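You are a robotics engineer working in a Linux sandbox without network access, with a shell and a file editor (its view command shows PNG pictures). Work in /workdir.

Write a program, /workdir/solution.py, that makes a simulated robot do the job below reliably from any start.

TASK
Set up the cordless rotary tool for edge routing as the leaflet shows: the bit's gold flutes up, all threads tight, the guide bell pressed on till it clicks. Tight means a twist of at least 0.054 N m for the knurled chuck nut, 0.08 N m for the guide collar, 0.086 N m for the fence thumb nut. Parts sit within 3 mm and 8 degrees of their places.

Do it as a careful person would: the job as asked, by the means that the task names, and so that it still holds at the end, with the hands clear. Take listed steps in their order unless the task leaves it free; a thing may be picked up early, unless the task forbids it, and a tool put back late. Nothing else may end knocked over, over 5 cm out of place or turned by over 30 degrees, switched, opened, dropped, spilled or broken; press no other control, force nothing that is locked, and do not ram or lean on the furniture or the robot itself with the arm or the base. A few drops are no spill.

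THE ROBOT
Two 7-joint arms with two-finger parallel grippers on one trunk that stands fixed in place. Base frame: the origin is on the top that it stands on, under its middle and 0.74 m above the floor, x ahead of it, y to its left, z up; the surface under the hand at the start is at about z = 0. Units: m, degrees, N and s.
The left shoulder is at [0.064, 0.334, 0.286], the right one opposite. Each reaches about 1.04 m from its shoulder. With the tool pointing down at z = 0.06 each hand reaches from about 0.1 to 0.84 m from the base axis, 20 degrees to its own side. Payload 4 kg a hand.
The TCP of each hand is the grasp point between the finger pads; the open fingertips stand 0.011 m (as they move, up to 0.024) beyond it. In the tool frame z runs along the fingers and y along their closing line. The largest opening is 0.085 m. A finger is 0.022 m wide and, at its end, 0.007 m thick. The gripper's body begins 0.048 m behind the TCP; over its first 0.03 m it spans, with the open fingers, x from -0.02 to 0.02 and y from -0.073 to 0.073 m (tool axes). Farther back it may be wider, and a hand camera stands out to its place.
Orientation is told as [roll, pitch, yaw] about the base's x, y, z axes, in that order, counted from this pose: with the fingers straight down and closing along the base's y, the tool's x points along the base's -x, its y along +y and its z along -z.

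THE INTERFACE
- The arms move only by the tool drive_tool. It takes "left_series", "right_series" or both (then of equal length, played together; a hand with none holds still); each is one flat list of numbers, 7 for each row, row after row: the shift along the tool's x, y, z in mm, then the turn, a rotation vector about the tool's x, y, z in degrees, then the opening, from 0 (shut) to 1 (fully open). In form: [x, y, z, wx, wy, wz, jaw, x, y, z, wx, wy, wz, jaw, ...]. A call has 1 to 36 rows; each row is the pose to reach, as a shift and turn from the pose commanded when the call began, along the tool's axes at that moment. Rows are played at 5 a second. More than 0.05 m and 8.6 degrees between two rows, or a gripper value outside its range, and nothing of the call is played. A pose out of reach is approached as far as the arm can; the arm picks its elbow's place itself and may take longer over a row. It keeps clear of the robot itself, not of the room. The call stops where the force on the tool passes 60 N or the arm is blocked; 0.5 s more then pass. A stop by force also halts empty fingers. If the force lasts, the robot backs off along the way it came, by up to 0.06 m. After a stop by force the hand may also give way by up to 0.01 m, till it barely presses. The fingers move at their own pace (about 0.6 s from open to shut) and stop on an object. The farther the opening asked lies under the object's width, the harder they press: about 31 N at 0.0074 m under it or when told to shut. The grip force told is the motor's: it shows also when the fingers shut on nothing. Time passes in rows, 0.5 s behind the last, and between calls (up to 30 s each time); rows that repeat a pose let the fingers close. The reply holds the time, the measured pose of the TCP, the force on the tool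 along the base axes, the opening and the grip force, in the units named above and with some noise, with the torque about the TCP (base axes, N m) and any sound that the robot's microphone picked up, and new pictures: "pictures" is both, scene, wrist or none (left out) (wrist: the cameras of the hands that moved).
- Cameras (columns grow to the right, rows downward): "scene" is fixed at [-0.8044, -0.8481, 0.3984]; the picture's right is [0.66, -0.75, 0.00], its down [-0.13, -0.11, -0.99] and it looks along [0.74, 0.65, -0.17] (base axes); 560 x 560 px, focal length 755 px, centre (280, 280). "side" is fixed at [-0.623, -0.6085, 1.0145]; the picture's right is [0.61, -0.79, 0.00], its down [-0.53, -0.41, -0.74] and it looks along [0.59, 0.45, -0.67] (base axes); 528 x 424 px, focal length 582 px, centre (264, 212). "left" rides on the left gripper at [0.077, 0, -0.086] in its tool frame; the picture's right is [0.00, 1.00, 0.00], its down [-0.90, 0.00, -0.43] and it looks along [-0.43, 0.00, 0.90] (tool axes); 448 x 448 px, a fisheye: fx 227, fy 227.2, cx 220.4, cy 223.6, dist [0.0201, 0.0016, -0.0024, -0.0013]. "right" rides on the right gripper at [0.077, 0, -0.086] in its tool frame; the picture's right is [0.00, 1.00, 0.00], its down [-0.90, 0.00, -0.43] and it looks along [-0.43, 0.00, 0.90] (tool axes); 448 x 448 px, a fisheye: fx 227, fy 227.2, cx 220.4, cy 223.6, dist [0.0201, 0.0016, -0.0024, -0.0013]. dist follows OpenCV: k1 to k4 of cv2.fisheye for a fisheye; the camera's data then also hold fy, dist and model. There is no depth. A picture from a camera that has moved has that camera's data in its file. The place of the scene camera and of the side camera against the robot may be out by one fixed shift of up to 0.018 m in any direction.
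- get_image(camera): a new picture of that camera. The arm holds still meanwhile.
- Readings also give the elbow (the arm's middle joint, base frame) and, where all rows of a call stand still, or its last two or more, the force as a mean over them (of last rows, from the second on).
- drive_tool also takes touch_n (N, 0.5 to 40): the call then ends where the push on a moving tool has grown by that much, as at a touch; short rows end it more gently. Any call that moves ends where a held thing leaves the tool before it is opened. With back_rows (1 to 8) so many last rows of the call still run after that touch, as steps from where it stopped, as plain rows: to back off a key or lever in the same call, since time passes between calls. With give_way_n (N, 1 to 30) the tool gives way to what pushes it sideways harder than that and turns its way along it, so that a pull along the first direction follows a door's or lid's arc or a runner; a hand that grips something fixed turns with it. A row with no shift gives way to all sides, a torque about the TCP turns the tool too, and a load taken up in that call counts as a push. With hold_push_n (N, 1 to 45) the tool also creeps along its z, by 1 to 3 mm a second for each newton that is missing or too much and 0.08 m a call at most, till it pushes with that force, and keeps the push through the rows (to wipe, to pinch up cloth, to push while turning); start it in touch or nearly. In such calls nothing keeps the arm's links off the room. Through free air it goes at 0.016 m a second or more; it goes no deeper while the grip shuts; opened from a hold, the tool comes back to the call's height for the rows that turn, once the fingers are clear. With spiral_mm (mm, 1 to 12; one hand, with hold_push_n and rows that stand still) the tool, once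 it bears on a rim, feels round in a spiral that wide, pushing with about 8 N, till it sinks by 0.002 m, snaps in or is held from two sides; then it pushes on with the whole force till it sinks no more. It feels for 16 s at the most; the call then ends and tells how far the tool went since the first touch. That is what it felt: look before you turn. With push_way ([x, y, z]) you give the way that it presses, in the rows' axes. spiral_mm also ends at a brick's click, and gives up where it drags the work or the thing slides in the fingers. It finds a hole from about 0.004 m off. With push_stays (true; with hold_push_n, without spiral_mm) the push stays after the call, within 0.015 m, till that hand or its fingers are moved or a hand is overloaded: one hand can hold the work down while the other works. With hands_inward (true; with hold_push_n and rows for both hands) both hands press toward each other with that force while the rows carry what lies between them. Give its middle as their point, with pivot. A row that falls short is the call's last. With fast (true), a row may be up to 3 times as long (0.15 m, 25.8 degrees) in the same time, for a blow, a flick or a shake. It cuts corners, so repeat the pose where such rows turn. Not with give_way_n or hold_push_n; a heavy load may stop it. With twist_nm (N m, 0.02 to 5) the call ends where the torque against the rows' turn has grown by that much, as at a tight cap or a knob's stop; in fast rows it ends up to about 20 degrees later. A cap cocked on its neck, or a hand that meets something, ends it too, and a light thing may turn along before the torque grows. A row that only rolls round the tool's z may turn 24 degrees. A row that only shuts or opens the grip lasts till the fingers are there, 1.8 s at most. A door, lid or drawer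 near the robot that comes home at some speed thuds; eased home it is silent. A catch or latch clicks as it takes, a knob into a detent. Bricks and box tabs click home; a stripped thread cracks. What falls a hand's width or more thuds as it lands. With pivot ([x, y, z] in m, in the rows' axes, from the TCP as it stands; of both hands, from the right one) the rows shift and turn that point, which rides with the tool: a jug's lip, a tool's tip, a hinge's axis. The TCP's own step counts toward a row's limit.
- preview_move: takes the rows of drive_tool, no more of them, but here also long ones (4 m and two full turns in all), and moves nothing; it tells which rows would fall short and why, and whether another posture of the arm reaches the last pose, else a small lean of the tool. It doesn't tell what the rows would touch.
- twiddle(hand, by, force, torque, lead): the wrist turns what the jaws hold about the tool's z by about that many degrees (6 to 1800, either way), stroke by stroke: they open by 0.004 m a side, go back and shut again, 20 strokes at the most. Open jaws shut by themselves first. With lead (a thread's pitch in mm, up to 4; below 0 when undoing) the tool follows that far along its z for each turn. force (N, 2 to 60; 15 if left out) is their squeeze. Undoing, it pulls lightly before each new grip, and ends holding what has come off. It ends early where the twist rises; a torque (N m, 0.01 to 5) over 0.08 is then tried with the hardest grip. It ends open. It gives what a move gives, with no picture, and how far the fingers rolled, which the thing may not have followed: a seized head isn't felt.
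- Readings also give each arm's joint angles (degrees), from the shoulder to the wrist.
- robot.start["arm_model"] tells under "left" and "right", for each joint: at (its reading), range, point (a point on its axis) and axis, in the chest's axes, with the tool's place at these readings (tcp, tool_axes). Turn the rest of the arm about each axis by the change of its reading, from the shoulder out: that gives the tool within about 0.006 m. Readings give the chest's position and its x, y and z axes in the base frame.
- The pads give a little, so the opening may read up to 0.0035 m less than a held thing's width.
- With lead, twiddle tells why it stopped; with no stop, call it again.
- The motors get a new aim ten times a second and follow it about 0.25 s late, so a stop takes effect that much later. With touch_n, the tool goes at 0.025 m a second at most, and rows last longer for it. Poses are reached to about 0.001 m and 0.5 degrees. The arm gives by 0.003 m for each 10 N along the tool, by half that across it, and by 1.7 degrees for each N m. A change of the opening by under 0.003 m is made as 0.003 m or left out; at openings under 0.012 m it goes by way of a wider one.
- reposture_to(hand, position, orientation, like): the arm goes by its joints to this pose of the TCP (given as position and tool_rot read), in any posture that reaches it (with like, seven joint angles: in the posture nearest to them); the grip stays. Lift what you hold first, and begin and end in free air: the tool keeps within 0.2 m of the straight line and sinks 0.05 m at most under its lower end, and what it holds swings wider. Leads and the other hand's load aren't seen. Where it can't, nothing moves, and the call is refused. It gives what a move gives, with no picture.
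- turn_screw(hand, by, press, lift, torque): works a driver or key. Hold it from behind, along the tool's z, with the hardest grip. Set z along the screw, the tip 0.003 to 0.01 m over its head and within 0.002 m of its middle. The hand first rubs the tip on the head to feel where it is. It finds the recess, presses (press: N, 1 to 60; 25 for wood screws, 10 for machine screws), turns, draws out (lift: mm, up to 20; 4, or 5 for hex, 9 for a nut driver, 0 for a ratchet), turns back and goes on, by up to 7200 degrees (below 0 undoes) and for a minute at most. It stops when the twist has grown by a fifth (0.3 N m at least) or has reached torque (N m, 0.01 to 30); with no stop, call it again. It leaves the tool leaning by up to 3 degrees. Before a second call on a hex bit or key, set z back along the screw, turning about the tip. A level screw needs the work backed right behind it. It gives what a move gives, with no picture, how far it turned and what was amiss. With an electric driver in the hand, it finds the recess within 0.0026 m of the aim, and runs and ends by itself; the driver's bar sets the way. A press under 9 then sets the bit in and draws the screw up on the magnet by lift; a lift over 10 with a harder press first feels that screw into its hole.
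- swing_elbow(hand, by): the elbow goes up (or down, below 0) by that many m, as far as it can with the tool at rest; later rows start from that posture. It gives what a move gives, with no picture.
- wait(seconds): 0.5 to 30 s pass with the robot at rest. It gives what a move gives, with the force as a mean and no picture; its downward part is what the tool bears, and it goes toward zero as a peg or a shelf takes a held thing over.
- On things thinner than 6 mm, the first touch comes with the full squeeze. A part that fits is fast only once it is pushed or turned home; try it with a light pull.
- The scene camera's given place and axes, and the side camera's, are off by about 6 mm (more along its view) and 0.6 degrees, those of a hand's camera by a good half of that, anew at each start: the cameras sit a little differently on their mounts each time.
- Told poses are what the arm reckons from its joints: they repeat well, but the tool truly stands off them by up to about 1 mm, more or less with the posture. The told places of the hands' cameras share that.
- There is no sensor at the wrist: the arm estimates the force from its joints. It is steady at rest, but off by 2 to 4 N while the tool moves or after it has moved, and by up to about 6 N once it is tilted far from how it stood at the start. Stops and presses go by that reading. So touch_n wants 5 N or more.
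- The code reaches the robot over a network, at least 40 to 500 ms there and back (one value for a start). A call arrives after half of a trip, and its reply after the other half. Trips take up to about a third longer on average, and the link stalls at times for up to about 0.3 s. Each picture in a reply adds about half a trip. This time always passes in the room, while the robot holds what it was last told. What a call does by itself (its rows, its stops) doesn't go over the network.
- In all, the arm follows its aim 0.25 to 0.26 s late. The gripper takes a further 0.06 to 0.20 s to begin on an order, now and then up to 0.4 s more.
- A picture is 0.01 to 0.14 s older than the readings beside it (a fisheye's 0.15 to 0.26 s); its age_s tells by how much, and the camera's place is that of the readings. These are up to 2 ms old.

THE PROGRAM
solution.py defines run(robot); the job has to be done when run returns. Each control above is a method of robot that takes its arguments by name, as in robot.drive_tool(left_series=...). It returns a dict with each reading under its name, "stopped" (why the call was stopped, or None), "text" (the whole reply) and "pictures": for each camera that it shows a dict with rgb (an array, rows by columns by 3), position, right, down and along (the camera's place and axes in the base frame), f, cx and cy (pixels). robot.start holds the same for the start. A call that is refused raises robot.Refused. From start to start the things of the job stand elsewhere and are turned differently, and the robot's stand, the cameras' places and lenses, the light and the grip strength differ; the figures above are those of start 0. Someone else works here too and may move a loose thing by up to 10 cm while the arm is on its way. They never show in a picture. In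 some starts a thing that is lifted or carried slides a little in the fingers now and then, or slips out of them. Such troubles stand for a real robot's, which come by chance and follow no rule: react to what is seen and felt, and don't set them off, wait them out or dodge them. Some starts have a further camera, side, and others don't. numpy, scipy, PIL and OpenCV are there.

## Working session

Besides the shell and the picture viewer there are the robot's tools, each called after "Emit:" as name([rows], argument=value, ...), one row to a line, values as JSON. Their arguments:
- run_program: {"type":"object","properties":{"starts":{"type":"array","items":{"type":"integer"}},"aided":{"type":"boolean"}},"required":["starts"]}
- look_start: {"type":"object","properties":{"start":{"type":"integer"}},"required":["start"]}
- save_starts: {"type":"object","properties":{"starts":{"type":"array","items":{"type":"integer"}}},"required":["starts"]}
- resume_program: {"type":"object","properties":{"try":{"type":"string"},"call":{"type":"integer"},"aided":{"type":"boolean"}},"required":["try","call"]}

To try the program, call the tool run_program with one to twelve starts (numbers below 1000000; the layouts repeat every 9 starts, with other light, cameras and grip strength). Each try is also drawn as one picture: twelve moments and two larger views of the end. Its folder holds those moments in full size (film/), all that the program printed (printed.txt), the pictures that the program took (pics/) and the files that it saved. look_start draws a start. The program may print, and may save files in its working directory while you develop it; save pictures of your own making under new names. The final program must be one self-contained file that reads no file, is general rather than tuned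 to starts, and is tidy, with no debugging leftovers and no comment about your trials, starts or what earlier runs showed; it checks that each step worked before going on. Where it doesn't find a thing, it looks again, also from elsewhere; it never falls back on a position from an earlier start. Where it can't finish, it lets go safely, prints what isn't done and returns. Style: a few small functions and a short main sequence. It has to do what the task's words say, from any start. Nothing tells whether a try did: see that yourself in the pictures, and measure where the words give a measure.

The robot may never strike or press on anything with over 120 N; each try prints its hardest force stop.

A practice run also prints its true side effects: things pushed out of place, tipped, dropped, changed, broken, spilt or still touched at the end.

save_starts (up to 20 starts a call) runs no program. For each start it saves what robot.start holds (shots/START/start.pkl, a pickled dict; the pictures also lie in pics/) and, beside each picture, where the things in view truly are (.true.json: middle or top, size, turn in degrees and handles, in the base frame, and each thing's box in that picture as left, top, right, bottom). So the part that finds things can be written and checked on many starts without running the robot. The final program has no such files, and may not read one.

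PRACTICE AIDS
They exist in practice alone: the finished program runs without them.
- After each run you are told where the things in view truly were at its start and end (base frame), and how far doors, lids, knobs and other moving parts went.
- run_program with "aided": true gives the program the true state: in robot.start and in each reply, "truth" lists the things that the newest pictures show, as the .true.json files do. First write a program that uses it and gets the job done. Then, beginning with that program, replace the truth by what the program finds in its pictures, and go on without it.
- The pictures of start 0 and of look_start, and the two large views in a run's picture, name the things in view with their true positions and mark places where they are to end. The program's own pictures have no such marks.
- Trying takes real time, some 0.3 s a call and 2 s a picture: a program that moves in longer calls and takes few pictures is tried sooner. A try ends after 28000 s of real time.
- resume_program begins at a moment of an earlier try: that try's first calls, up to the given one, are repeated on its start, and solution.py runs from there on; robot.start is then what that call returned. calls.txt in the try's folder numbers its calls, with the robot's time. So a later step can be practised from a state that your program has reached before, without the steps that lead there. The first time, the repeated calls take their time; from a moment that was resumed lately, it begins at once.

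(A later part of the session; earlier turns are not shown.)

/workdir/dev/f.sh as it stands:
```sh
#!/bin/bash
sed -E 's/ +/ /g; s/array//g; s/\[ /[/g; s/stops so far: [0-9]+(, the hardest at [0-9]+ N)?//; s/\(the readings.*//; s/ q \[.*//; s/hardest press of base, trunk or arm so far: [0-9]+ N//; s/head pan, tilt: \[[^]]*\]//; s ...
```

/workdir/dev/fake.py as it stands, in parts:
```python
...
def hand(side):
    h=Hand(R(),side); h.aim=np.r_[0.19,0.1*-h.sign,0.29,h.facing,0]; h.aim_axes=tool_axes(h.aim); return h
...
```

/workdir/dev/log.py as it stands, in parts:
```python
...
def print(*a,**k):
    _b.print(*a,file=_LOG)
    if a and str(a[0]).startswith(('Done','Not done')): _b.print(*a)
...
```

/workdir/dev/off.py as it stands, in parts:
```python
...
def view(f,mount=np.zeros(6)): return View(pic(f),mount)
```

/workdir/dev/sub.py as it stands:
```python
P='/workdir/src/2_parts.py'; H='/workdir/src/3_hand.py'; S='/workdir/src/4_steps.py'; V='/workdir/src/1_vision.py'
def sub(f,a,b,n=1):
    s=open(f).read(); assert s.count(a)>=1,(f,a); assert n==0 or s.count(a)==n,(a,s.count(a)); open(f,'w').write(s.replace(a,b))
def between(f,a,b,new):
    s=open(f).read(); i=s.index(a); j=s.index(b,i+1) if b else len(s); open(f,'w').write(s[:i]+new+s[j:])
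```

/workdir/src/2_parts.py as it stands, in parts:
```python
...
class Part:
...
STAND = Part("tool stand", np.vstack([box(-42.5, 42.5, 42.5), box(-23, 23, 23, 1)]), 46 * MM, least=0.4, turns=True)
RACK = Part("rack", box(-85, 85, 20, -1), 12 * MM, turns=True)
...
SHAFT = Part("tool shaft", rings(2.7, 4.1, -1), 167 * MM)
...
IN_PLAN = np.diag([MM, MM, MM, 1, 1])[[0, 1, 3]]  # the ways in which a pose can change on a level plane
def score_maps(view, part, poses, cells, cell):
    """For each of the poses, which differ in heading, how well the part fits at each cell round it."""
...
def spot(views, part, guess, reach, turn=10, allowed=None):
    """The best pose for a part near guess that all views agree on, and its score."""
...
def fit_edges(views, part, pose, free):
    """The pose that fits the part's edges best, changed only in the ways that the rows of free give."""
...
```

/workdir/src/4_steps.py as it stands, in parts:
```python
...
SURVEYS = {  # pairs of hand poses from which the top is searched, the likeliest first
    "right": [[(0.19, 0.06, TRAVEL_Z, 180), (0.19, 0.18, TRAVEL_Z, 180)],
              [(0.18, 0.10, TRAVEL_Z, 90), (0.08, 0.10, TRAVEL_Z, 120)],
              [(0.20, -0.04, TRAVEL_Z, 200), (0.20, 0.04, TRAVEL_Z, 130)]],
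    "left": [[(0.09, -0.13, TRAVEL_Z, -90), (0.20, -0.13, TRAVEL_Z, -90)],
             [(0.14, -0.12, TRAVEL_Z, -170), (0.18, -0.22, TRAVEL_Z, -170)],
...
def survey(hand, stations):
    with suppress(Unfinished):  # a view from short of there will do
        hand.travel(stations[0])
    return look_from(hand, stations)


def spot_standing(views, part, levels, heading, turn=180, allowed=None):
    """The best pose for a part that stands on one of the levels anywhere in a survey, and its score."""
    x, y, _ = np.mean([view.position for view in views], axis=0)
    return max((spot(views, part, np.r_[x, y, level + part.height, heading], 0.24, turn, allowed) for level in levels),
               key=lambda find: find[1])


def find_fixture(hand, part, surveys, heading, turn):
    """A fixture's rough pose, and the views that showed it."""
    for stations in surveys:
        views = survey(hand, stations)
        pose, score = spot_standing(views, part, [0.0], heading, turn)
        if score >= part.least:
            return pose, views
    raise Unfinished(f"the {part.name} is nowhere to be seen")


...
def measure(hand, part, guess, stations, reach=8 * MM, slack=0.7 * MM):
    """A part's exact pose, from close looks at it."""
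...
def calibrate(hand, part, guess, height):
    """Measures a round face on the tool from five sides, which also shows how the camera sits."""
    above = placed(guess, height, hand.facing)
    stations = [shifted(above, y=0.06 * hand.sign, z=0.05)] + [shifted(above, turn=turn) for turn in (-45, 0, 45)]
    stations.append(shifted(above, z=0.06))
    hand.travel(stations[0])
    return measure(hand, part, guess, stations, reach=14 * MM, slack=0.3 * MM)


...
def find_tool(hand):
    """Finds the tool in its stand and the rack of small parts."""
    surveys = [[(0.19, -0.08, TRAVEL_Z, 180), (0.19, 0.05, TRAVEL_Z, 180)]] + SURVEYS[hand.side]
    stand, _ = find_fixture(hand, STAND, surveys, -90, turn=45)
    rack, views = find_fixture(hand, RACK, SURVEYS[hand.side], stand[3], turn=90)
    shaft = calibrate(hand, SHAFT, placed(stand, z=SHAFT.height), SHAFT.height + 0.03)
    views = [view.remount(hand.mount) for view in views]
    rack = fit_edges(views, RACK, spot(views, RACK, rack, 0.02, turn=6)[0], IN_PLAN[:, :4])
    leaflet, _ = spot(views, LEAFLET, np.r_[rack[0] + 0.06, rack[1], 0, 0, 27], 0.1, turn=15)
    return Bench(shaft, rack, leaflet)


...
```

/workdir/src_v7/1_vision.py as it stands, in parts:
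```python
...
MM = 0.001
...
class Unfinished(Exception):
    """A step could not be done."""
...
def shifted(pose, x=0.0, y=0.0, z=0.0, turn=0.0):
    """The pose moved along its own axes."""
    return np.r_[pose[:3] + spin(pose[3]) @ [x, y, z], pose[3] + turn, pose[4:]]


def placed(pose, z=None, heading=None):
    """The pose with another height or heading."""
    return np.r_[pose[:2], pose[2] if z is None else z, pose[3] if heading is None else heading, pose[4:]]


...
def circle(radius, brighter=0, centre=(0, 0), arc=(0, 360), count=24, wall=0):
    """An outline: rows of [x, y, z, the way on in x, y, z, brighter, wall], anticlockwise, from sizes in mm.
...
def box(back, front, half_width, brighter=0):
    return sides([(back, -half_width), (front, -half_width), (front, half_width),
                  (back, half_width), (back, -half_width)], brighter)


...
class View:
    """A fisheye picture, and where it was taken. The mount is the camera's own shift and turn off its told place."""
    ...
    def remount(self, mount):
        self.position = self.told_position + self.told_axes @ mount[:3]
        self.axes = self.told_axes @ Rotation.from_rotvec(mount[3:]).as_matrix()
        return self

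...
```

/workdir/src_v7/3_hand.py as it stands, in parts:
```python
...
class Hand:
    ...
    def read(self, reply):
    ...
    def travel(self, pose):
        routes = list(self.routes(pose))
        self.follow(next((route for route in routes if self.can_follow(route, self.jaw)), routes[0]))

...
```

```bash
cd /workdir && cat src/1_vision.py
```

```text
"""Sets up the cordless rotary tool for edge routing, in the leaflet's order.

The right hand fits the collet, bit, chuck nut and collar, the left hand the bell, fence and thumb nuts.
Things are found with the hand cameras, by matching their outlines at their known heights.
A pose is [x, y, z, heading] in m and degrees; a fifth figure tells how far the thing leans toward its heading.
A hand's heading is the side on which its camera stands out.
"""
import re
from contextlib import contextmanager, suppress
from copy import copy
from dataclasses import dataclass, replace
from functools import partial
from itertools import product

import cv2
import numpy as np
from scipy.optimize import least_squares
from scipy.spatial import ConvexHull
from scipy.spatial.transform import Rotation

MM = 0.001
SILHOUETTE_POINTS = 48


class Unfinished(Exception):
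    """A step could not be done."""


# ---------------------------------------------------------------- poses and outlines

def spin(heading, tilt=0.0):
    """Axes with that heading, tipped over toward it by tilt."""
    return Rotation.from_euler("ZY", [heading, tilt], degrees=True).as_matrix()


def shifted(pose, x=0.0, y=0.0, z=0.0, turn=0.0):
    """The pose moved along its own axes."""
    return np.r_[pose[:3] + spin(pose[3]) @ [x, y, z], pose[3] + turn, pose[4:]]


def placed(pose, z=None, heading=None):
    """The pose with another height or heading."""
    return np.r_[pose[:2], pose[2] if z is None else z, pose[3] if heading is None else heading, pose[4:]]


def apart(a, b):
    """Distance of two poses in plan."""
    return np.linalg.norm(np.subtract(a[:2], b[:2]))


def is_within(points, pose, half_size):
    """Whether each point lies, in plan, in a rectangle round a pose."""
    return (np.abs((points - pose[:3]) @ spin(pose[3]))[..., :2] < half_size).all(axis=-1)


def wrapped(angle, middle=0.0):
    return (angle - middle + 180) % 360 - 180 + middle


def grid(centre, cells, cell):
    """Points of the level plane round centre, in rows along x."""
    steps = np.arange(-cells, cells + 1) * cell
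    return np.dstack(np.meshgrid(steps, steps, 0, indexing="ij")) + centre[:3]


def circle(radius, brighter=0, centre=(0, 0), arc=(0, 360), count=24, wall=0):
    """An outline: rows of [x, y, z, the way on in x, y, z, brighter, wall], anticlockwise, from sizes in mm.

    brighter is 1 where the outside is the brighter side, -1 where the inside is, 0 for either.
    wall is the height of a side face that looks like the top, so that its lower edge shows instead.
    """
    angles = np.radians(np.linspace(*arc, count, endpoint=False))
    return np.array([((centre[0] + radius * x) * MM, (centre[1] + radius * y) * MM, 0, -y, x, 0, brighter, wall * MM)
                     for x, y in zip(np.cos(angles), np.sin(angles))])


def sides(corners, brighter=0, count=14, wall=0):
    """An outline along a chain of corners."""
    corners = np.array([(x, y, 0) for x, y in corners]) * MM
    return np.array([(*a + step * (b - a), *(b - a) / np.linalg.norm(b - a), brighter, wall * MM)
                     for a, b in zip(corners, corners[1:]) for step in np.linspace(0.08, 0.92, count)])


def box(back, front, half_width, brighter=0):
    return sides([(back, -half_width), (front, -half_width), (front, half_width),
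                  (back, half_width), (back, -half_width)], brighter)


def drum(radius, bottom, top, top_radius=None):
    """Corners of a round solid, from sizes in mm."""
    return np.vstack([circle(radius)[:, :3] + [0, 0, bottom * MM],
                      circle(top_radius or radius)[:, :3] + [0, 0, top * MM]])


def block(xs, ys, zs):
    return np.array(list(product(xs, ys, zs))) * MM


def silhouette(corners, brighter, eye, count=SILHOUETTE_POINTS):
    """The outline of a convex solid as it shows from eye."""
    rays = (corners - eye) @ Rotation.align_vectors(eye - corners.mean(0), [0, 0, 1])[0].as_matrix()
    hull = corners[ConvexHull(rays[:, :2] / rays[:, 2:]).vertices]
    ways = np.roll(hull, -1, axis=0) - hull
    lengths = np.linalg.norm(ways, axis=1)
    ends, marks = np.cumsum(lengths), (np.arange(count) + 0.5) / count * lengths.sum()
    side = np.searchsorted(ends, marks)
    way = (ways / lengths[:, None])[side]
    return np.c_[hull[side] + way * (marks - (ends - lengths)[side])[:, None], way, np.tile([brighter, 0], (count, 1))]


def laid(outline, pose, on=0.0):
    """An outline's points in the base frame, each taken on along its way by so much."""
    return (outline[:, :3] + on * outline[:, 3:6]) @ spin(*pose[3:]).T + pose[:3]


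def cast(outline, pose, eye):
    """An outline cast from eye on the level plane through the pose: rows of [x, y, outward x, outward y, brighter]."""
    rays = np.array([laid(outline, pose, on) - eye for on in (0, 0.1 * MM)])
    points, ahead = (eye - pose[:3] + rays * (pose[2] - eye[2]) / rays[..., 2:])[..., :2]
    way = (ahead - points) / np.linalg.norm(ahead - points, axis=1)[:, None]
    return np.c_[points, way[:, 1], -way[:, 0], outline[:, 6]]


# ---------------------------------------------------------------- pictures

class View:
    """A fisheye picture, and where it was taken. The mount is the camera's own shift and turn off its told place."""

    def __init__(self, picture, mount):
        self.rgb = picture["rgb"].astype(np.float32)
        self.focal = np.array([picture["f"], picture["fy"]])
        self.centre = np.array([picture["cx"], picture["cy"]])
        self.bend = [*picture["dist"][::-1], 1]
        self.told_position = np.array(picture["position"])
        self.told_axes = Rotation.from_matrix(np.c_[picture["right"], picture["down"], picture["along"]]).as_matrix()
        self.remount(mount)

    def remount(self, mount):
        self.position = self.told_position + self.told_axes @ mount[:3]
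        self.axes = self.told_axes @ Rotation.from_rotvec(mount[3:]).as_matrix()
        return self

    def toned(self, tone):
        """The same view, bright where it has that tone."""
        view = copy(self)
        view.rgb = np.dstack([(60 + 150 * tone(self.rgb)).clip(0)] * 3)
        return view

    def project(self, points):
        local = (points - self.position) @ self.axes
        aside = np.hypot(local[..., 0], local[..., 1]) + 1e-12
        angle = np.arctan2(aside, local[..., 2])
        scale = angle * np.polyval(self.bend, angle ** 2) / aside
        return local[..., :2] * scale[..., None] * self.focal + self.centre

    def at(self, pixels):
        return cv2.remap(self.rgb, pixels.astype(np.float32), None, cv2.INTER_CUBIC, borderMode=cv2.BORDER_REPLICATE)

    def plan(self, centre, cells, cell):
        """The level plane through centre as seen from above, and which of it lies in the picture."""
        pixels = self.project(grid(centre, cells, cell))
        return self.at(pixels).clip(0), np.linalg.norm(pixels - self.centre, axis=2) < 0.95 * self.focal[0]

    def pixel_size(self, point):
        return np.linalg.norm(point[:3] - self.position) / self.focal[0]


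def edge_fields(image, seen):
    """Edge directions of a plan, levelled in strength: two signed layers and two that ignore the sign."""
    gx, gy = np.gradient(cv2.GaussianBlur(np.sqrt(image), (0, 0), 1.0), axis=(0, 1))
    xx, yy, xy = (gx * gx).mean(2), (gy * gy).mean(2), (gx * gy).mean(2)
    power = xx + yy + 0.12 ** 2
    fields = np.dstack([gx.mean(2) / np.sqrt(power), gy.mean(2) / np.sqrt(power), (xx - yy) / power, 2 * xy / power])
    return fields * seen[..., None]


def outline_scores(fields, shape, margin, cell):
    """How well a cast outline fits the edge fields at each cell that lies margin cells inside them."""
    nx, ny, sign = shape[:, 2:].T
    weights = np.c_[sign * nx, sign * ny, (sign == 0) * (nx * nx - ny * ny), (sign == 0) * 2 * nx * ny]
    kernel = np.zeros((2 * margin + 1, 2 * margin + 1, 4), np.float32)
    np.add.at(kernel, tuple(np.rint(shape[:, :2] / cell).astype(int).T + margin), weights / len(shape))
    return cv2.matchTemplate(fields, kernel, cv2.TM_CCORR)


def patch_scores(tones, shape, margin, cell):
    """The same by a plan's tones, for cast silhouettes that are filled in one over the other."""
    kernel = np.zeros((2 * margin + 1, 2 * margin + 1), np.float32)
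    for piece in shape.reshape(-1, SILHOUETTE_POINTS, 5):
        corners = np.rint(16 * (piece[:, 1::-1] / cell + margin)).astype(np.int32)
        cv2.fillConvexPoly(kernel, corners, 1.0 if piece[0, 4] < 0 else -0.5, shift=4)
    return cv2.matchTemplate(tones, cv2.GaussianBlur(kernel, (0, 0), 1.0), cv2.TM_CCOEFF_NORMED).clip(0) ** 2


def goldness(image):
    return np.log((image[..., 0] + image[..., 1] + 16) / (2 * image[..., 2] + 16))


def darkness(image):
    return np.log(263 / (image.mean(2) + 8)) / 3


def excess(tones, inner, outer):
    """How much each spot's tone exceeds that of its surroundings; sizes in cells."""
    return cv2.GaussianBlur(tones, (0, 0), inner) - cv2.GaussianBlur(tones, (0, 0), outer)


def paleness(view, centre, cells, cell, radius):
    """A penalty for each cell round centre where a disc is no more golden than its surroundings."""
    margin = int(6 * radius / cell)
    gold = excess(goldness(view.plan(centre, cells + margin, cell)[0]), 0.6 * radius / cell, 3 * radius / cell)
    return np.clip(0.5 - 5 * gold[margin:-margin, margin:-margin], 0, 1)


def flute_scores(view, tip, cells, cell):
    """How much a thin gold rod seems to stand at each cell round tip, with its upper end at that height."""
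    layers = []
    for depth in np.linspace(1, 23, 12) * MM:
        image, seen = view.plan(tip[:3] - [0, 0, depth], cells, cell)
        layers.append(excess(goldness(image) * seen, MM / cell, 3 * MM / cell))
    return np.mean(layers, axis=0)


def trace(view, outline, pose, reach):
    """Where the picture's edges lie beside the outline: pixels, their normals and how sure each is."""
    pixels = view.project(laid(outline, pose))
    along = view.project(laid(outline, pose, 0.1 * MM)) - pixels
    along /= np.linalg.norm(along, axis=1)[:, None]
    across = np.c_[-along[:, 1], along[:, 0]]
    steps = np.arange(-reach - 0.5, reach + 0.55, 0.1)
    rays = pixels[:, None] + steps[:, None] * across[:, None]
    profiles = np.mean([view.at(rays + aside * along[:, None]) for aside in (-0.7, 0, 0.7)], axis=0)
    change = profiles[:, 10:] - profiles[:, :-10]
    sign = outline[:, 6:7]
    strength = np.where(sign != 0, change.mean(2) * sign, np.sqrt((change ** 2).mean(2)))
    best = strength.argmax(1)
    sure = np.clip(strength.max(1) / 12 - 0.3, 0, 1) * (best > 0) * (best < strength.shape[1] - 1)
    return pixels + steps[5 + best, None] * across, across, sure


def misfit(view, outline, edges, pose):
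    pixels, across, sure = edges
    return ((view.project(laid(outline, pose)) - pixels) * across).sum(1) * sure


class Clutter:
    """A map of how unlike the bare top each place round centre looks, from 0 to 1."""

    CELL, CELLS = 2 * MM, 150

    def __init__(self, views, centre, mostly_bare):
        self.centre = np.r_[centre[:2], 6 * MM]
        sample, maps = mostly_bare(grid(self.centre, self.CELLS, self.CELL)), []
        for view in views:
            image, seen = view.plan(self.centre, self.CELLS, self.CELL)
            tones = np.dstack([np.log(image.mean(2) + 8) / 0.5, goldness(image) / 0.2])
            maps.append(np.where(seen, np.linalg.norm(tones - np.median(tones[seen & sample], axis=0), axis=2), 1))
        self.map = np.clip(2 * np.min(maps, axis=0) - 1, 0, 1)

    def under(self, pose, xs, ys=None):
        """The mean over a grid of places, given in the pose's axes."""
        offsets = np.dstack(np.meshgrid(xs, xs if ys is None else ys)).reshape(-1, 2) @ spin(pose[3])[:2, :2].T
        cells = np.rint((pose[:2] + offsets - self.centre[:2]) / self.CELL).astype(int) + self.CELLS
        return self.map[tuple(cells.clip(0, 2 * self.CELLS).T)].mean()
```

```bash
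cd /workdir && cat src/2_parts.py; cat dev/mont.py
```

```text
# ---------------------------------------------------------------- the parts

@dataclass(eq=False)
class Part:
    name: str
    outline: object       # of its top face; the bit has none and is told by its flutes
    height: float         # of that face above its foot
    width: float = 0.0    # between the fingers
    reach: float = 0.0    # height of the TCP above that face when gripping
    least: float = 0.6    # score from which it counts as seen
    turns: bool = False   # whether its heading matters
    gold: float = 0.0     # radius of a golden patch round its origin
    vague: float = 1.0    # how much less exactly than a plain ring its outline is found
    ahead: float = 0.0    # how far it is gripped from the middle of that face, along its heading
    solids: tuple = ()    # convex pieces, where it is told by their silhouettes instead
    tilt: float = 0.0     # how far it has fallen over toward its heading
    spare: float = 0.01   # how much wider than it the fingers open
    stubby: bool = False  # whether it is so short that its patch of tone tells its heading better than its edges

    @property
    def jaw(self):
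        """The opening with which the fingers go round it."""
        return self.width + self.spare

    def edges(self, pose, eye):
        """The outline that shows from eye when the part has that pose."""
        eye = (eye - pose[:3]) @ spin(*pose[3:])
        if self.solids:
            far_first = sorted(self.solids, key=lambda solid: -np.linalg.norm(solid[0].mean(0) - eye))
            return np.vstack([silhouette(*solid, eye) for solid in far_first])
        outline = self.outline.copy()
        outline[:, 2] -= outline[:, 7] * (np.cross(eye - outline[:, :3], outline[:, 3:6])[:, 2] > 0)
        return outline


def rings(hole, rim, brighter=0):
    return np.vstack([circle(hole, 1), circle(rim, brighter)])


STAND = Part("tool stand", np.vstack([box(-42.5, 42.5, 42.5), box(-23, 23, 23, 1)]), 46 * MM, least=0.4, turns=True)
RACK = Part("rack", box(-85, 85, 20, -1), 12 * MM, turns=True)
LEAFLET = Part("leaflet", None, 0.0, turns=True, solids=[(block((0, 2), (-210, 210), (0, 100)), 0)])
SHAFT = Part("tool shaft", rings(2.7, 4.1, -1), 167 * MM)
COLLET = Part("collet", rings(1.8, 3.5), 20 * MM, 7 * MM, 16.5 * MM, least=0.5, gold=3.5 * MM)
BIT = Part("bit", None, 58 * MM, 3.2 * MM, -8 * MM, least=0.15)
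CHUCK_NUT = Part("chuck nut", rings(1.7, 5.9), 22 * MM, 15 * MM, 8 * MM)
CHUCK_TOP = replace(CHUCK_NUT, outline=circle(5.9, -1, count=36))
COLLAR = Part("guide collar", rings(10, 13.6), 33 * MM, 30 * MM, 3 * MM, least=0.5)
BELL = Part("guide bell", np.vstack([circle(29, arc=(55, 310), count=32, wall=3), circle(19, count=32),
                                     sides([(21, -29), (56, -29), (56, 29), (21, 29)], wall=3)]),
            53 * MM, 58 * MM, -3 * MM, least=0.52, turns=True, vague=2, ahead=11.5 * MM)
FENCE = Part("fence", np.vstack([circle(2.45, 1, (13, side), count=12) for side in (-20, 20)] + [box(-19, 24, 29, -1)]),
             10 * MM, 58 * MM, 11 * MM, turns=True)
FENCE_TOP = replace(FENCE, outline=box(-19, 24, 29, -1), vague=8)
THUMB_NUT = Part("thumb nut", rings(2, 7.6), 14 * MM, 16 * MM, 12.5 * MM, gold=7.6 * MM)
ON_TOOL = {CHUCK_NUT: CHUCK_TOP, FENCE: FENCE_TOP}  # parts whose holes are filled once they are fitted


@dataclass(eq=False)
class Fallen(Part):
    """A part that has fallen over. Its origin is on its axis, and the TCP's place is told from there."""
    tone: object = goldness   # by which it stands out from the top
    lies: float = 0.0         # height of its origin above the top
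    aside: float = 0.0        # how far it is gripped to the left of its origin
    floor: float = 1.5 * MM   # how near to its foot the fingertips may come
    askew: float = 0.0        # how far off its axis the hand may be turned, to grip it just for moving it
    slides: tuple = (0,)      # how far from the usual place it may be gripped for that
    leans: tuple = (27, -35)  # of a hand that is to right it, turned as it is and the other way


def fallen(part, tilt, lies, height, solids, **changes):
    """A part on its side, from its pieces' heights above its foot, and the heights of its origin. Sizes in mm."""
    solids = [(corners - [0, 0, height * MM], brighter) for corners, brighter in solids]
    shape = Fallen(part.name, None, height * MM, part.width, least=0.55, turns=True, solids=solids, tilt=tilt)
    return replace(shape, lies=lies * MM, **changes)


def bell_on_side(side):
    """The bell lying with its plate to the left (1) or right (-1). It is gripped by its upper stud."""
    plate = np.vstack([drum(29, 50, 53), block((21, 56), (-29, 29), (50, 53))])
    solids = [(corners @ spin(90 * side).T, -1) for corners in (plate, drum(18, 17, 50, 25), drum(18, 0, 17))]
    return fallen(BELL, 78, 26, 38, solids, tone=darkness, least=0.45, width=4 * MM, spare=0.018,
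                  ahead=-32 * MM, aside=45 * MM * side, reach=24 * MM, floor=54.5 * MM, leans=(29, -49))


SHORT = {"stubby": True, "least": 0.45, "spare": 0.02, "askew": 90, "slides": (0, -8 * MM, 8 * MM)}
FALLEN = {
    COLLET: [fallen(COLLET, 90, 3.3, 11, [(drum(3.5, 12, 20), -1), (drum(2.7, 0, 12), -1)], **SHORT)],
    BIT: [fallen(BIT, 90, 1.6, 46, [(drum(1.6, 34, 58), -1), (drum(1.6, 0, 34), 1)], floor=23 * MM,
                 least=0.7, spare=9 * MM, askew=30, slides=np.arange(0, -41, -8) * MM, leans=(38, -38))],
    CHUCK_NUT: [fallen(CHUCK_NUT, 90, 7.3, 9, [(drum(7.5, 0, 17), -1), (drum(6.2, 17, 22), 1)], **SHORT)],
    COLLAR: [fallen(COLLAR, 90, 15.5, 19, [(drum(15, 4, 33), -1), (drum(16.5, 0, 4), -1)], tone=darkness,
                    floor=6 * MM, **SHORT)],
    BELL: [Fallen(**{**vars(BELL), "tilt": 52}, tone=darkness, lies=47.6 * MM, leans=(16, -36)),
           bell_on_side(1), bell_on_side(-1)],
    THUMB_NUT: [fallen(THUMB_NUT, 90, 7.8, 9, [(drum(8, 4, 14), -1), (drum(4.5, 0, 4), -1)], **SHORT)]}
IN_PLAN = np.diag([MM, MM, MM, 1, 1])[[0, 1, 3]]  # the ways in which a pose can change on a level plane


def score_maps(view, part, poses, cells, cell):
    """For each of the poses, which differ in heading, how well the part fits at each cell round it."""
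    if part is BIT:
        yield flute_scores(view, poses[0], cells, cell)
        return
    shapes = [cast(part.edges(pose, view.position), pose, view.position) for pose in poses]
    margin = int(np.abs(np.vstack(shapes)[:, :2]).max() / cell) + 2
    image, seen = view.plan(poses[0], cells + margin, cell)
    fields, scores = (image[..., 0], patch_scores) if part.stubby else (edge_fields(image, seen), outline_scores)
    penalty = paleness(view, poses[0], cells, cell, part.gold) if part.gold else 0
    for shape in shapes:
        yield scores(fields, shape, margin, cell) - penalty


def spot(views, part, guess, reach, turn=10, allowed=None):
    """The best pose for a part near guess that all views agree on, and its score."""
    poses = [shifted(guess, turn=by) for by in (np.arange(-turn, turn + 1, 3) if part.turns else [0])]
    size = 0 if part is BIT else np.linalg.norm(part.edges(guess, views[0].position)[:, :3], axis=1).max()
    cell = max(0.5 * min(view.pixel_size(guess) for view in views), size / 45)
    cells = int(reach / cell) + 1
    points = grid(guess, cells, cell)
    barred = 10 * ~allowed(points) if allowed else 0
    finds = []
    for pose, *maps in zip(poses, *(score_maps(view, part, poses, cells, cell) for view in views)):
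        least = np.min([cv2.dilate(scores, np.ones((3, 3))) for scores in maps], axis=0) - barred
        merit = least + np.mean(maps, axis=0)
        best = np.unravel_index(np.argmax(merit), merit.shape)
        finds.append((merit[best], np.r_[points[best], pose[3:]], least[best]))
    return max(finds, key=lambda find: find[0])[1:]


def fit_edges(views, part, pose, free):
    """The pose that fits the part's edges best, changed only in the ways that the rows of free give."""
    for search in (2.5, 1.8, 1.3):
        outlines = [part.edges(pose, view.position) for view in views]
        traces = [(view, outline, trace(view, outline, pose, search)) for view, outline in zip(views, outlines)]
        step = least_squares(lambda x: np.hstack([misfit(*traced, pose + x @ free) for traced in traces]),
                             np.zeros(len(free)), loss="cauchy", f_scale=0.4).x
        pose = pose + step @ free
    return pose


def sight(view, part, guess, reach):
    """A part's pose as one close view shows it, or None where it isn't seen. Glare may hide its colour there."""
    pose, score = spot([view], replace(part, gold=0), guess, reach)
    if score < part.least:
        return None
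    return fit_edges([view], part, pose, np.diag([MM, MM, MM, 1])[:4 if part.turns else 2])


def sight_held(view, part, guess):
    """The pose of a flat part that may have slid and tipped between the fingers, or None where it isn't seen."""
    slides = [np.r_[shifted(guess, z=-drop * MM), tilt] for drop, tilt in product(range(0, 13, 3), range(-15, 16, 5))]
    pose, score = max((spot([view], part, slide, 8 * MM, turn=0) for slide in slides), key=lambda find: find[1])
    return fit_edges([view], part, pose, np.diag([MM, MM, MM, 0, 1])[[0, 1, 2, 4]]) if score >= part.least else None


def cross_flutes(views, guess):
    """Where the bit stands, from views of two sides, or None where it isn't seen."""
    cell, cells = 0.1 * MM, 140
    maps = np.array([flute_scores(view, guess, cells, cell)[90:-90, 90:-90] for view in views])
    row, column = np.unravel_index(np.argmax(maps.sum(0)), maps.shape[1:])
    if maps[:, row, column].min() < BIT.least:
        return None
    return guess + np.r_[(row - 50) * cell, (column - 50) * cell, 0, 0]


def spot_fallen(views, part, place, levels):
    """The way in which a part best seems to lie near a place, on one of the levels: shape, pose and score."""
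    return max(((shape, *spot(views, shape, np.r_[place[:2], level + shape.lies, 0, shape.tilt],
                              8 * MM + part.width / 2, turn=180))
                for shape, level in product(FALLEN[part], levels)), key=lambda find: find[2])


def suspects(views, part, allowed):
    """Places where a patch of the part's tone looks like the part fallen over, the likeliest first."""
    shape, cells, size = FALLEN[part][-1], 260, 1 + 0.3 * part.width / MM
    views = [view.toned(shape.tone) for view in views]
    centre = np.r_[np.mean([view.position[:2] for view in views], axis=0), shape.lies + 3 * MM]
    points, plans = grid(centre, cells, MM), [view.plan(centre, cells, MM) for view in views]
    patches = np.min([excess(image[..., 0], size, 3 * size) * seen for image, seen in plans], axis=0) * allowed(points)
    finds = []
    for _ in range(8):
        best = np.unravel_index(np.argmax(patches), patches.shape)
        finds.append((patches[best], spot_fallen(views, part, points[best], [3 * MM])[2], points[best]))
        patches[np.linalg.norm(points - points[best], axis=2) < 12 * MM + part.width / 2] = 0
    return [place for _, score, place in sorted(finds, key=lambda find: -find[0] * find[1]) if score > 0.4][:3]


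def at_rest(part, shape, pose, level):
    """The height and tilt in which a fallen part rests at a pose. The long bit may reach over an edge."""
    if part is not BIT:
        return placed(pose, z=level(pose[:3]) + shape.lies)
    along, slopes = np.linspace(0, part.height, 20) - shape.height, np.arange(-10, 11) / 20
    under = level(pose[:3] + np.outer(along, spin(pose[3])[:, 0]))
    heights = (under - np.outer(slopes, along)).max(axis=1)
    best = np.argmin(heights + slopes * along.mean())
    return np.r_[pose[:2], heights[best] + shape.lies, pose[3], 90 - np.degrees(np.arctan(slopes[best]))]


def sight_fallen(views, part, place, level):
    """The shape and pose of a part that close views show fallen over near a place, or None."""
    standing = max(spot(views, part, np.r_[place[:2], base + part.height, 0], part.width, turn=180)[1]
                   for base in (0, RACK.height))
    views = [view.toned(FALLEN[part][0].tone) for view in views]
    shape, pose, score = spot_fallen(views, part, place, (0, RACK.height / 2, RACK.height))
    if score < shape.least or standing > max(score, 0.7):
        return None
    for _ in range(2):
        pose = at_rest(part, shape, pose, level)
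        pose = spot(views, shape, pose, 6 * MM, turn=30)[0] if shape.stubby else fit_edges(views, shape, pose, IN_PLAN)
    return shape, pose
import pickle,numpy as np,cv2
for cam in ['scene','left','right']:
    ims=[]
    for s in range(9):
        d=pickle.load(open(f'shots/{s}/start.pkl','rb'))
        im=d['pictures'][cam]['rgb'][:,:,::-1].copy()
        im=cv2.resize(im,(520,520))
        cv2.putText(im,str(s),(10,30),0,1,(0,0,255),2)
        ims.append(im)
    cv2.imwrite(f'dev/m_{cam}.png',np.vstack([np.hstack(ims[i*3:i*3+3]) for i in range(3)]))
```

```bash
cd /workdir && python3 -c "
import cv2,numpy as np
a=[cv2.imread(f'runs/057_start49/pics/{n}_right.png') for n in ('016','020','026')]
cv2.imwrite('dev/a.png',np.hstack(a))"; grep -h "spot #.* tool stand" runs/05[0-7]_*/log.txt runs/04*/log.txt | awk '{print $(NF-4),$(NF-3),$NF}' | sort -k3 | head -80 | tr '\n' ';'
```

```text
-41.75 46. 0.46;42.17 46. 0.49;-47.95 46. 0.52;-50.72 46. 0.52;-50.79 46. 0.52;-52.69 46. 0.52;-51.22 46. 0.53;-52.49 46. 0.53;-48.05 46. 0.54;-50.32 46. 0.54;-54.92 46. 0.54;-48.3 46. 0.55;-52.35 46. 0.55;-52.6 46. 0.55;-48.15 46. 0.56;-48.84 46. 0.56;-49.1 46. 0.56;-0.73 46. 0.57;-1.03 46. 0.57;-48.7 46. 0.57;-48.95 46. 0.57;-51.94 46. 0.57;-54.5 46. 0.57;-47.8 46. 0.59;-48.25 46. 0.59;-49.49 46. 0.59;-49.74 46. 0.59;-49.74 46. 0.59;-49.09 46. 0.60;-55.2 46. 0.60;-49.44 46. 0.62;
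```

View /workdir/dev/a.png

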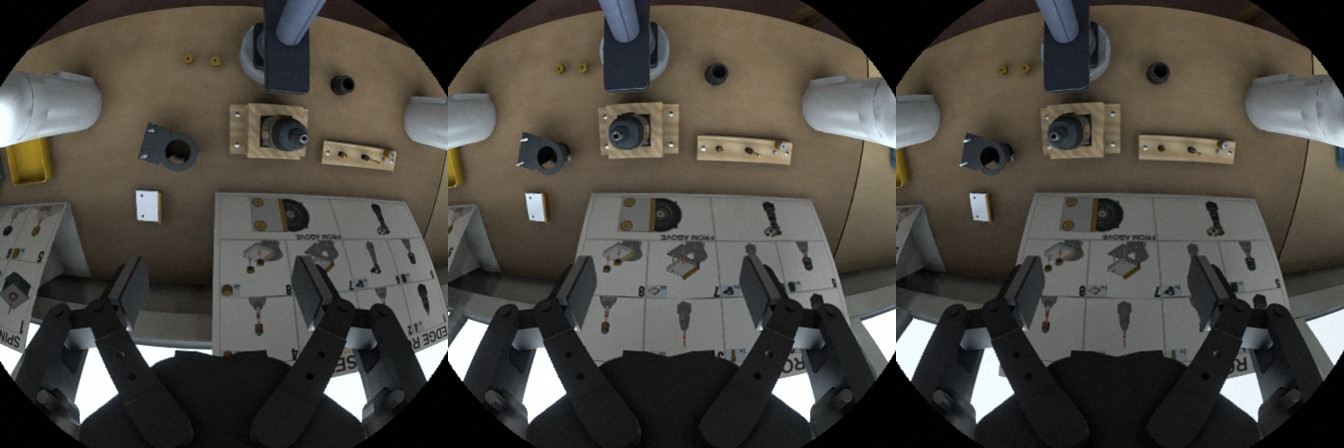

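```bash
cd /workdir && cat > dev/t11.py <<'E'
import glob,json,re,sys,os,cv2,numpy as np
exec(open('src/1_vision.py').read()+open('src/2_parts.py').read())
def load(f,mount=np.zeros(6)):
    j=json.load(open(f[:-4]+'.json')); j=j.get('camera',j) if isinstance(j.get('camera'),dict) else j
    j['rgb']=cv2.imread(f)[:,:,::-1]; return View(j,mount)
def surveys():
    out={}
    for d in sorted(glob.glob('runs/*_start*')):
        s=int(d.split('start')[1]); fs=sorted(glob.glob(d+'/pics/*_right.png'))
        if len(fs)<3: continue
        try: v=[load(f) for f in fs[1:3]]
        except Exception as e: continue
        if all(abs(x.position[2]-0.376)<0.01 and abs(x.position[0]-0.113)<0.01 for x in v) and abs(v[0].position[1]+0.08)<0.01: out[s]=v
    return out
if __name__=='__main__':
    S=surveys(); print(len(S))
    L={'top':STAND,'foot':Part('f',box(-65,65,41,-1),6*MM,turns=True),
       'top-1':Part('f',box(-42.5,42.5,42.5,-1),46*MM,turns=True),
       'hole':Part('f',box(-23,23,23,1),46*MM,turns=True)}
    for z in (110,120,130,140):
        for r in (18,21,24): L[f'tool{z}_{r}']=Part('t',circle(r,1,count=36),z*MM)
    for n,p in L.items():
        t=[];f=[]
        for s,v in S.items():
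            tr=np.r_[0.125,0 if s%9==4 else -0.05,p.height,-90]
            t.append(spot(v,p,tr,0.008,3)[1])
            if s%3==1: f.append(spot(v,p,np.r_[0.113,-0.015,p.height,-90],0.24,45,lambda P:np.linalg.norm((P-tr[:3])[...,:2],axis=-1)>0.03)[1])
        print(n,'true %.2f %.2f'%(min(t),np.median(t)),'false %.2f %.2f'%(np.median(f),max(f)),flush=True)
E
timeout 560 python3 dev/t11.py
```

```text
36
top true 0.45 0.56 false 0.44 0.48
foot true 0.48 0.55 false 0.51 0.56
top-1 true 0.60 0.69 false 0.59 0.61
hole true 0.43 0.54 false 0.57 0.62
tool110_18 true 0.24 0.40 false 0.52 0.60
tool110_21 true 0.47 0.74 false 0.44 0.49
tool110_24 true 0.41 0.53 false 0.37 0.43
tool120_18 true 0.22 0.33 false 0.41 0.54
tool120_21 true 0.24 0.69 false 0.39 0.44
tool120_24 true 0.30 0.45 false 0.35 0.40
tool130_18 true 0.12 0.27 false 0.40 0.44
tool130_21 true 0.13 0.33 false 0.39 0.46
tool130_24 true 0.16 0.35 false 0.34 0.43
tool140_18 true 0.06 0.24 false 0.37 0.43
tool140_21 true 0.01 0.14 false 0.35 0.41
tool140_24 true 0.07 0.27 false 0.33 0.38
```

```bash
cd /workdir && python3 - <<'E'
exec(open('dev/sub.py').read())
sub(P,'''    tilt: float = 0.0     # how far it has fallen over toward its heading
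''','''    faces: tuple = ()     # further level faces that help to tell it
    tilt: float = 0.0     # how far it has fallen over toward its heading
''')
sub(P,'''STAND = Part("tool stand", np.vstack([box(-42.5, 42.5, 42.5), box(-23, 23, 23, 1)]), 46 * MM, least=0.4, turns=True)
''','''STAND = Part("tool stand", np.vstack([box(-42.5, 42.5, 42.5, -1), box(-23, 23, 23, 1)]), 46 * MM, least=0.42, turns=True,
             faces=(Part("foot plate", box(-65, 65, 41, -1), 6 * MM), Part("tool body", circle(21.5, 1), 113 * MM)))
''')
sub(P,'''    for shape in shapes:
        yield scores(fields, shape, margin, cell) - penalty
''','''    faces = [score_maps(view, face, [placed(pose, face.height) for pose in poses], cells, cell) for face in part.faces]
    for shape, *others in zip(shapes, *faces):
        yield np.mean([scores(fields, shape, margin, cell) - penalty, *others], axis=0)
''')
E
cat > dev/t12.py <<'E'
exec(open('dev/t11.py').read().split("if __name__")[0])
import time
S=surveys()
for s,v in S.items():
    p=STAND; tr=np.r_[0.125,0 if s%9==4 else -0.05,p.height,-90]; t0=time.time()
    a=spot(v,p,np.r_[0.113,-0.015,p.height,-90],0.24,45)
    b=spot(v,p,np.r_[0.113,-0.015,p.height,-90],0.24,45,lambda P:np.linalg.norm((P-tr[:3])[...,:2],axis=-1)>0.03)
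    print(s,np.round((a[0]-tr)*[1e3,1e3,1e3,1]),'%.2f'%a[1],'false %.2f'%b[1],np.round(b[0][:2]*1e3),'%.1fs'%((time.time()-t0)/2),flush=True)
E
timeout 560 python3 dev/t12.py
```

```text
2 [8. 3. 0. 0.] 0.70 false 0.29 [260.  20.] 4.4s
4 [ 4. -1.  0.  0.] 0.71 false 0.28 [281.  58.] 4.3s
6 [-8. -2.  0.  0.] 0.61 false 0.25 [169. 155.] 4.3s
7 [5. 0. 0. 0.] 0.63 false 0.29 [262.  58.] 4.2s
18 [ 2. -7.  0.  0.] 0.71 false 0.27 [255. -56.] 3.9s
19 [ 0. -6.  0.  0.] 0.71 false 0.26 [ 149. -173.] 3.7s
20 [ 4. -2.  0.  0.] 0.69 false 0.28 [256.  16.] 3.8s
21 [-2.  0.  0.  0.] 0.68 false 0.28 [252.  24.] 3.8s
22 [-7. -3.  0.  0.] 0.64 false 0.28 [272.  59.] 3.7s
23 [2. 8. 0. 0.] 0.66 false 0.25 [177. 118.] 3.8s
24 [-2.  0.  0.  0.] 0.69 false 0.26 [176. 155.] 3.8s
25 [-2. -1.  0.  0.] 0.68 false 0.25 [260.  57.] 3.9s
26 [-3. -1.  0.  0.] 0.67 false 0.24 [175. 152.] 3.7s
35 [-1. -2.  0.  0.] 0.71 false 0.29 [249.  27.] 3.5s
37 [-3.  0.  0.  0.] 0.66 false 0.22 [ 144. -172.] 3.7s
38 [ 0. -7.  0.  0.] 0.71 false 0.26 [254.  12.] 3.4s
39 [-2. -3.  0.  0.] 0.69 false 0.25 [123. -84.] 3.3s
40 [-3. -1.  0.  0.] 0.68 false 0.27 [275.  57.] 3.5s
41 [-8. -2.  0.  0.] 0.59 false 0.26 [272.   2.] 3.8s
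42 [-1. -1.  0.  0.] 0.71 false 0.25 [178. 159.] 3.5s
0 [-3.  0.  0.  0.] 0.67 false 0.24 [254. -48.] 4.0s
1 [0. 2. 0. 0.] 0.70 false 0.25 [ 149. -167.] 4.0s
3 [-3.  0.  0.  0.] 0.63 false 0.29 [251.  24.] 3.6s
5 [ 3. -4.  0.  0.] 0.70 false 0.29 [180. 106.] 4.1s
8 [-5. -1.  0.  0.] 0.65 false 0.26 [246.  31.] 4.0s
45 [-1.  4.  0.  0.] 0.68 false 0.26 [255. -46.] 3.9s
47 [ 0. -4.  0.  0.] 0.69 false 0.25 [250.  17.] 4.1s
48 [-3. -1.  0.  0.] 0.71 false 0.28 [251.  22.] 3.8s
49 [-1. -1.  0.  0.] 0.70 false 0.25 [276.  70.] 3.9s
50 [-7. -1.  0.  0.] 0.67 false 0.26 [170. 156.] 4.0s
51 [-1.  3.  0.  0.] 0.65 false 0.28 [176. 116.] 3.8s
52 [-7.  0.  0.  0.] 0.64 false 0.24 [261.  63.] 3.3s
53 [ 3. -1.  0.  0.] 0.69 false 0.29 [249.  29.] 3.9s
54 [-3. -2.  0.  0.] 0.68 false 0.23 [254. -53.] 3.9s
55 [ 2. -1.  0.  0.] 0.65 false 0.24 [ 150. -169.] 4.0s
56 [-1.  0.  0.  0.] 0.65 false 0.28 [251.  20.] 4.0s
```

```bash
cd /workdir && python3 - <<'E'
exec(open('dev/sub.py').read())
sub(S,'''def find_fixture(hand, part, surveys, heading, turn):
    """A fixture's rough pose, and the views that showed it."""
    for stations in surveys:
        views = survey(hand, stations)
        pose, score = spot_standing(views, part, [0.0], heading, turn)
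        if score >= part.least:
            return pose, views
''','''def fixture_finds(hand, part, surveys, heading, turn):
    """Yields a fixture's rough pose from each survey that shows it, and that survey's views."""
    for stations in surveys:
        views = survey(hand, stations)
        pose, score = spot_standing(views, part, [0.0], heading, turn)
        if score >= part.least:
            yield pose, views
''')
sub(S,'''    above = placed(guess, height, hand.facing)
    stations = [shifted(above, y=0.06 * hand.sign, z=0.05)] + [shifted(above, turn=turn) for turn in (-45, 0, 45)]
    stations.append(shifted(above, z=0.06))
    hand.travel(stations[0])
    return measure(hand, part, guess, stations, reach=14 * MM, slack=0.3 * MM)
''','''    for above in (placed(guess, height, hand.facing), placed(guess, height + 0.015, hand.facing - 20)):
        stations = [shifted(above, y=0.06 * hand.sign, z=0.05), *(shifted(above, turn=turn) for turn in (-45, 0, 45)),
                    shifted(above, z=0.06)]
        with suppress(Unfinished):
            hand.travel(stations[0])
            return measure(hand, part, guess, stations, reach=14 * MM, slack=0.3 * MM)
    raise Unfinished(f"the {part.name} cannot be measured")
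''')
sub(S,'''    stand, _ = find_fixture(hand, STAND, surveys, -90, turn=45)
    rack, views = find_fixture(hand, RACK, SURVEYS[hand.side], stand[3], turn=90)
    shaft = calibrate(hand, SHAFT, placed(stand, z=SHAFT.height), SHAFT.height + 0.03)
    views = [view.remount(hand.mount) for view in views]
    rack = fit_edges(views, RACK, spot(views, RACK, rack, 0.02, turn=6)[0], IN_PLAN[:, :4])
''','''    for stand, _ in fixture_finds(hand, STAND, surveys, -90, turn=45):
        with suppress(Unfinished):
            shaft = calibrate(hand, SHAFT, placed(stand, z=SHAFT.height), SHAFT.height + 0.03)
            break
    rack, views = next(fixture_finds(hand, RACK, SURVEYS[hand.side], shaft[3], turn=90))
    rack = fit_edges(views, RACK, rack, IN_PLAN[:, :4])
''')
sub(P,'''STAND = Part("tool stand", np.vstack([box(-42.5, 42.5, 42.5, -1), box(-23, 23, 23, 1)]), 46 * MM, least=0.42, turns=True,
''','''STAND = Part("tool stand", np.vstack([box(-42, 42, 42, -1), box(-23, 23, 23, 1)]), 46 * MM, least=0.42, turns=True,
''')
E
grep -n "leant" runs/057_start56/log.txt | cut -c1-330; echo; grep -B12 -A12 "Trying" runs/057_start53/log.txt | dev/f.sh 170; echo; grep -B10 -A8 "Trying" runs/057_start55/log.txt | dev/f.sh 170;  grep -h "pegs" runs/057*/log.txt; grep -h ELBOW runs/057*/log.txt | sort | tail -3
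```

```text
3:    ! #10 t=30 r [ 318.5 -476.3  412.6] [-0.6, -1.4, 1.2] w 0.0853 the right forearm leant on something, up to 34 N | stops so far: 1 | stopped (right hand): the arm was blocked (forearm on something outside); the commanded pose is now the measured one
4:    ! #12 t=33 r [ 252.9 -278.3  351.3] [0.1, -1.7, 2.4] w 0.0853 the right forearm leant on something, up to 8 N | stops so far: 1

 ease [124.97 -49.26 199.89 180 0 ] [125.2 -49.4 203.5]
 lower [1.8, 0.7, -0.9] top [125.27 -49.4 211.6 180 ]
 flutes [125.82 -49.44 211.99 -90 ] guess [125.22 -49.54 211.99 -90 ]
== #161 t 217.9 real 259
Step: chuck nut
 spot #172 chuck nut 2 [148.43 156.23 34 180 ] 0.97
 plan chuck nut [148.43 156.23 42 210 0 ] [150.0, 210.0]
 ease [148.93 156.17 41.2 210 0 ] [149.5 156.1 46 ]
Trying again: something is in the way beside the chuck nut.
 spot #202 chuck nut 2 [148.67 156.04 34 180 ] 0.97
 plan chuck nut [148.67 156.04 42 120 0 ] [85.0, 155.0]
 ease [148.74 156.04 41.66 120 0 ] [150 155.9 41.5]
 settle #224 [148.74 156.04 41.66 120 0 ] miss [0.06 -0.54 -0.06]
 shut 0.0145 [148.4 156.4 41.9] [1.0, 2.4, -0.3]
 hold chuck nut 0.0 [-0.46 0 8.24] lean 0.0
 settle #238 [125.17 -49.63 246.43 180 0 ] miss [0.13 -0.17 -0.13]

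 ! #517 t=1018 l [143.8 -94.6 244.1] [-0.5, 2.2, -0.9] w 0.0228 fingers rolled: 9.0 | strokes: 2 | stopped: the twist at the wrist rose to the torque asked for

== #525 t 1028.1 real 1302
Step: second thumb nut
 spot #535 thumb nut 2 [26.28 -139.19 14 -90 ] 0.71
 plan thumb nut [26.28 -139.19 26.5 -120 0 ] [-155.0, -85.0]
 not sighted #544 thumb nut
 not sighted #544 thumb nut
Trying again: the thumb nut is not where it should be.
 spot #555 thumb nut 2 [111.3 -154.85 14 -90 ] 0.78
 plan thumb nut [113.86 -159.28 28.53 -60 15 ] [-60.0]
 ease [114.74 -158.08 28.53 -60 15 ] [113.7 -158.4 29.2]
 settle #574 [114.74 -158.08 28.53 -60 15 ] miss [0.26 -0.22 0.07]
 shut 0.0161 [115 -158.2 28.5] [1.6, 2.0, 1.0]
 hold thumb nut 0.0 [-1.42 0 15.39] lean 15.0
  pegs [156.1  79.7  23. ] [156.2 129.7  23. ] [156.31 179.7   23.  ] -90.12208685882598
  pegs [154.66  80.78  23.  ] [154.29 130.78  23.  ] [153.92 180.77  23.  ] -89.57629117198047
  pegs [155.71  80.37  23.  ] [155.73 130.37  23.  ] [155.74 180.37  23.  ] -90.02203578090835
  pegs [153.71  79.7   23.  ] [153.62 129.7   23.  ] [153.54 179.7   23.  ] -89.90549798476525
  pegs [154.94  79.47  23.  ] [154.84 129.47  23.  ] [154.73 179.47  23.  ] -89.87893642815698
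  pegs [153.86  78.63  23.  ] [153.87 128.63  23.  ] [153.87 178.63  23.  ] -90.00520005614004
  pegs [154.25  79.81  23.  ] [154.35 129.81  23.  ] [154.45 179.81  23.  ] -90.11484481044786
  pegs [155.72  80.81  23.  ] [155.79 130.81  23.  ] [155.86 180.81  23.  ] -90.07828980967709
    ELBOW [0.3151, 0.014, 0.3971] [ 289.5 -299.2   90.  -146.     0. ] [ 52  76 -74  44  68  89  52]
```

```bash
cd /workdir && grep -B14 -A25 "slipped" runs/057_start51/log.txt | dev/f.sh 170; echo; for d in runs/057*; do echo $d $(grep "spot #" $d/log.txt | awk '{print $NF}' | tr '\n' ' '); done
```

```text
 hold fence 0.0 [-1.43 0 14.67] lean 15.0
 free place #440 [204.45 -239.39 26.03 -13.41 15 ]
 ease [204.45 -239.39 22.03 -13.41 15 ] [205.3 -239.9 23.6]
 spot #457 fence 2 [199.27 -238.29 10 -102 ] 0.95
 plan fence [199.27 -238.29 21 -102 0 ] [-137.0, -67.0]
 ease [200.47 -238.66 21.14 -103.22 0 ] [200.5 -238.6 21.1]
 settle #474 [200.47 -238.66 21.14 -103.22 0 ] miss [0.13 -0.04 0.16]
 shut 0.0579 [200.5 -238.7 21.3] [1.1, 1.5, 1.2]
 hold fence 0.0 [-0.06 0 11.16] lean 0.0
 sight_held #478 fence [201.51 -238.51 39.76 -103.22 -1.56] expected [201.09 -238.66 40.34 -103.22]
 ! #481 t=950 l [172.7 -179.7 263.6] [0.0, -0.2, 0.3] w 0.0221 heard: thud | stopped in row 8 (left hand): the held thing left the tool; the commanded pose is now the mea
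 SHORT [172.11 -180.03 262.82 -103.22 0 ] [172.7 -179.7 263.6] [66.7, 32.3, -18.8, 72.3, 10.0, 76.8, 18.3]
Trying again: the fence slipped out of the fingers.
 not sighted #493 fence
 not sighted #493 fence
 not sighted #499 fence
 not sighted #499 fence
 spot #509 fence 2 [162.43 -181.47 10 -84 ] 0.97
 plan fence [162.43 -181.47 21 -84 0 ] [-119.0, -49.0]
 ease [163.07 -182.12 21.34 -84.83 0 ] [163.2 -181.5 20.6]
 settle #528 [163.07 -182.12 21.34 -84.83 0 ] miss [-0.17 -0.28 -0.84]
 shut 0.0579 [163.2 -182 21.2] [-0.5, 0.4, 0.6]
 hold fence 0.0 [0.11 0 10.86] lean 0.0
 sight_held #532 fence [162.59 -181.5 39.17 -84.83 -0.44] expected [162.41 -181.89 39.84 -84.83]
 sight_held #538 fence [124.64 -81.84 251.01 -90.49 -0.5 ] expected [124.1 -82.17 251.44 -90.49]
 settle #542 [124.83 -82.15 250.52 -90.49 0 ] miss [0.07 -0.05 -0.42]
 ease [125.01 -82.29 223.52 -90.49 0 ] [124.7 -82.8 227.3]
 lower [-0.4, 2.2, 6.5] top [124.7 -82.89 216.44 -90.49]
== #553 t 1069.5 real 1247
Step: first thumb nut
 spot #563 thumb nut 2 [-46.84 -201.67 14 -90 ] 0.97
 plan thumb nut [-46.84 -201.67 26.5 -90 0 ] [-125.0, -55.0]

runs/057_start48 0.57 0.98 0.75 0.33 0.98 0.85 0.80 0.95 0.93 0.79 0.67
runs/057_start49 0.49 0.97
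runs/057_start50 0.53 0.98 0.72 0.30 0.98 0.77 0.77 0.94 0.65 0.95 0.64
runs/057_start51 0.52 0.98 0.74 0.38 0.97 0.87 0.80 0.91 0.95 0.97 0.97 0.91 0.85 0.90
runs/057_start52 0.54 0.97 0.77 0.35 0.97 0.81 0.76 0.95 0.92 0.93 0.90
runs/057_start53 0.55 0.99 0.70 0.37 0.97 0.97 0.91 0.78 0.97 0.94 0.91
runs/057_start54 0.52 0.97 0.79 0.35 0.98 0.88 0.78 0.98 0.92 0.89
runs/057_start55 0.46 0.98 0.71 0.28 0.97 0.79 0.79 0.97 0.79 0.71 0.78 0.94
runs/057_start56 0.56 0.99 0.69 0.30 0.96 0.84 0.78 0.94 0.92 0.92 0.83
```

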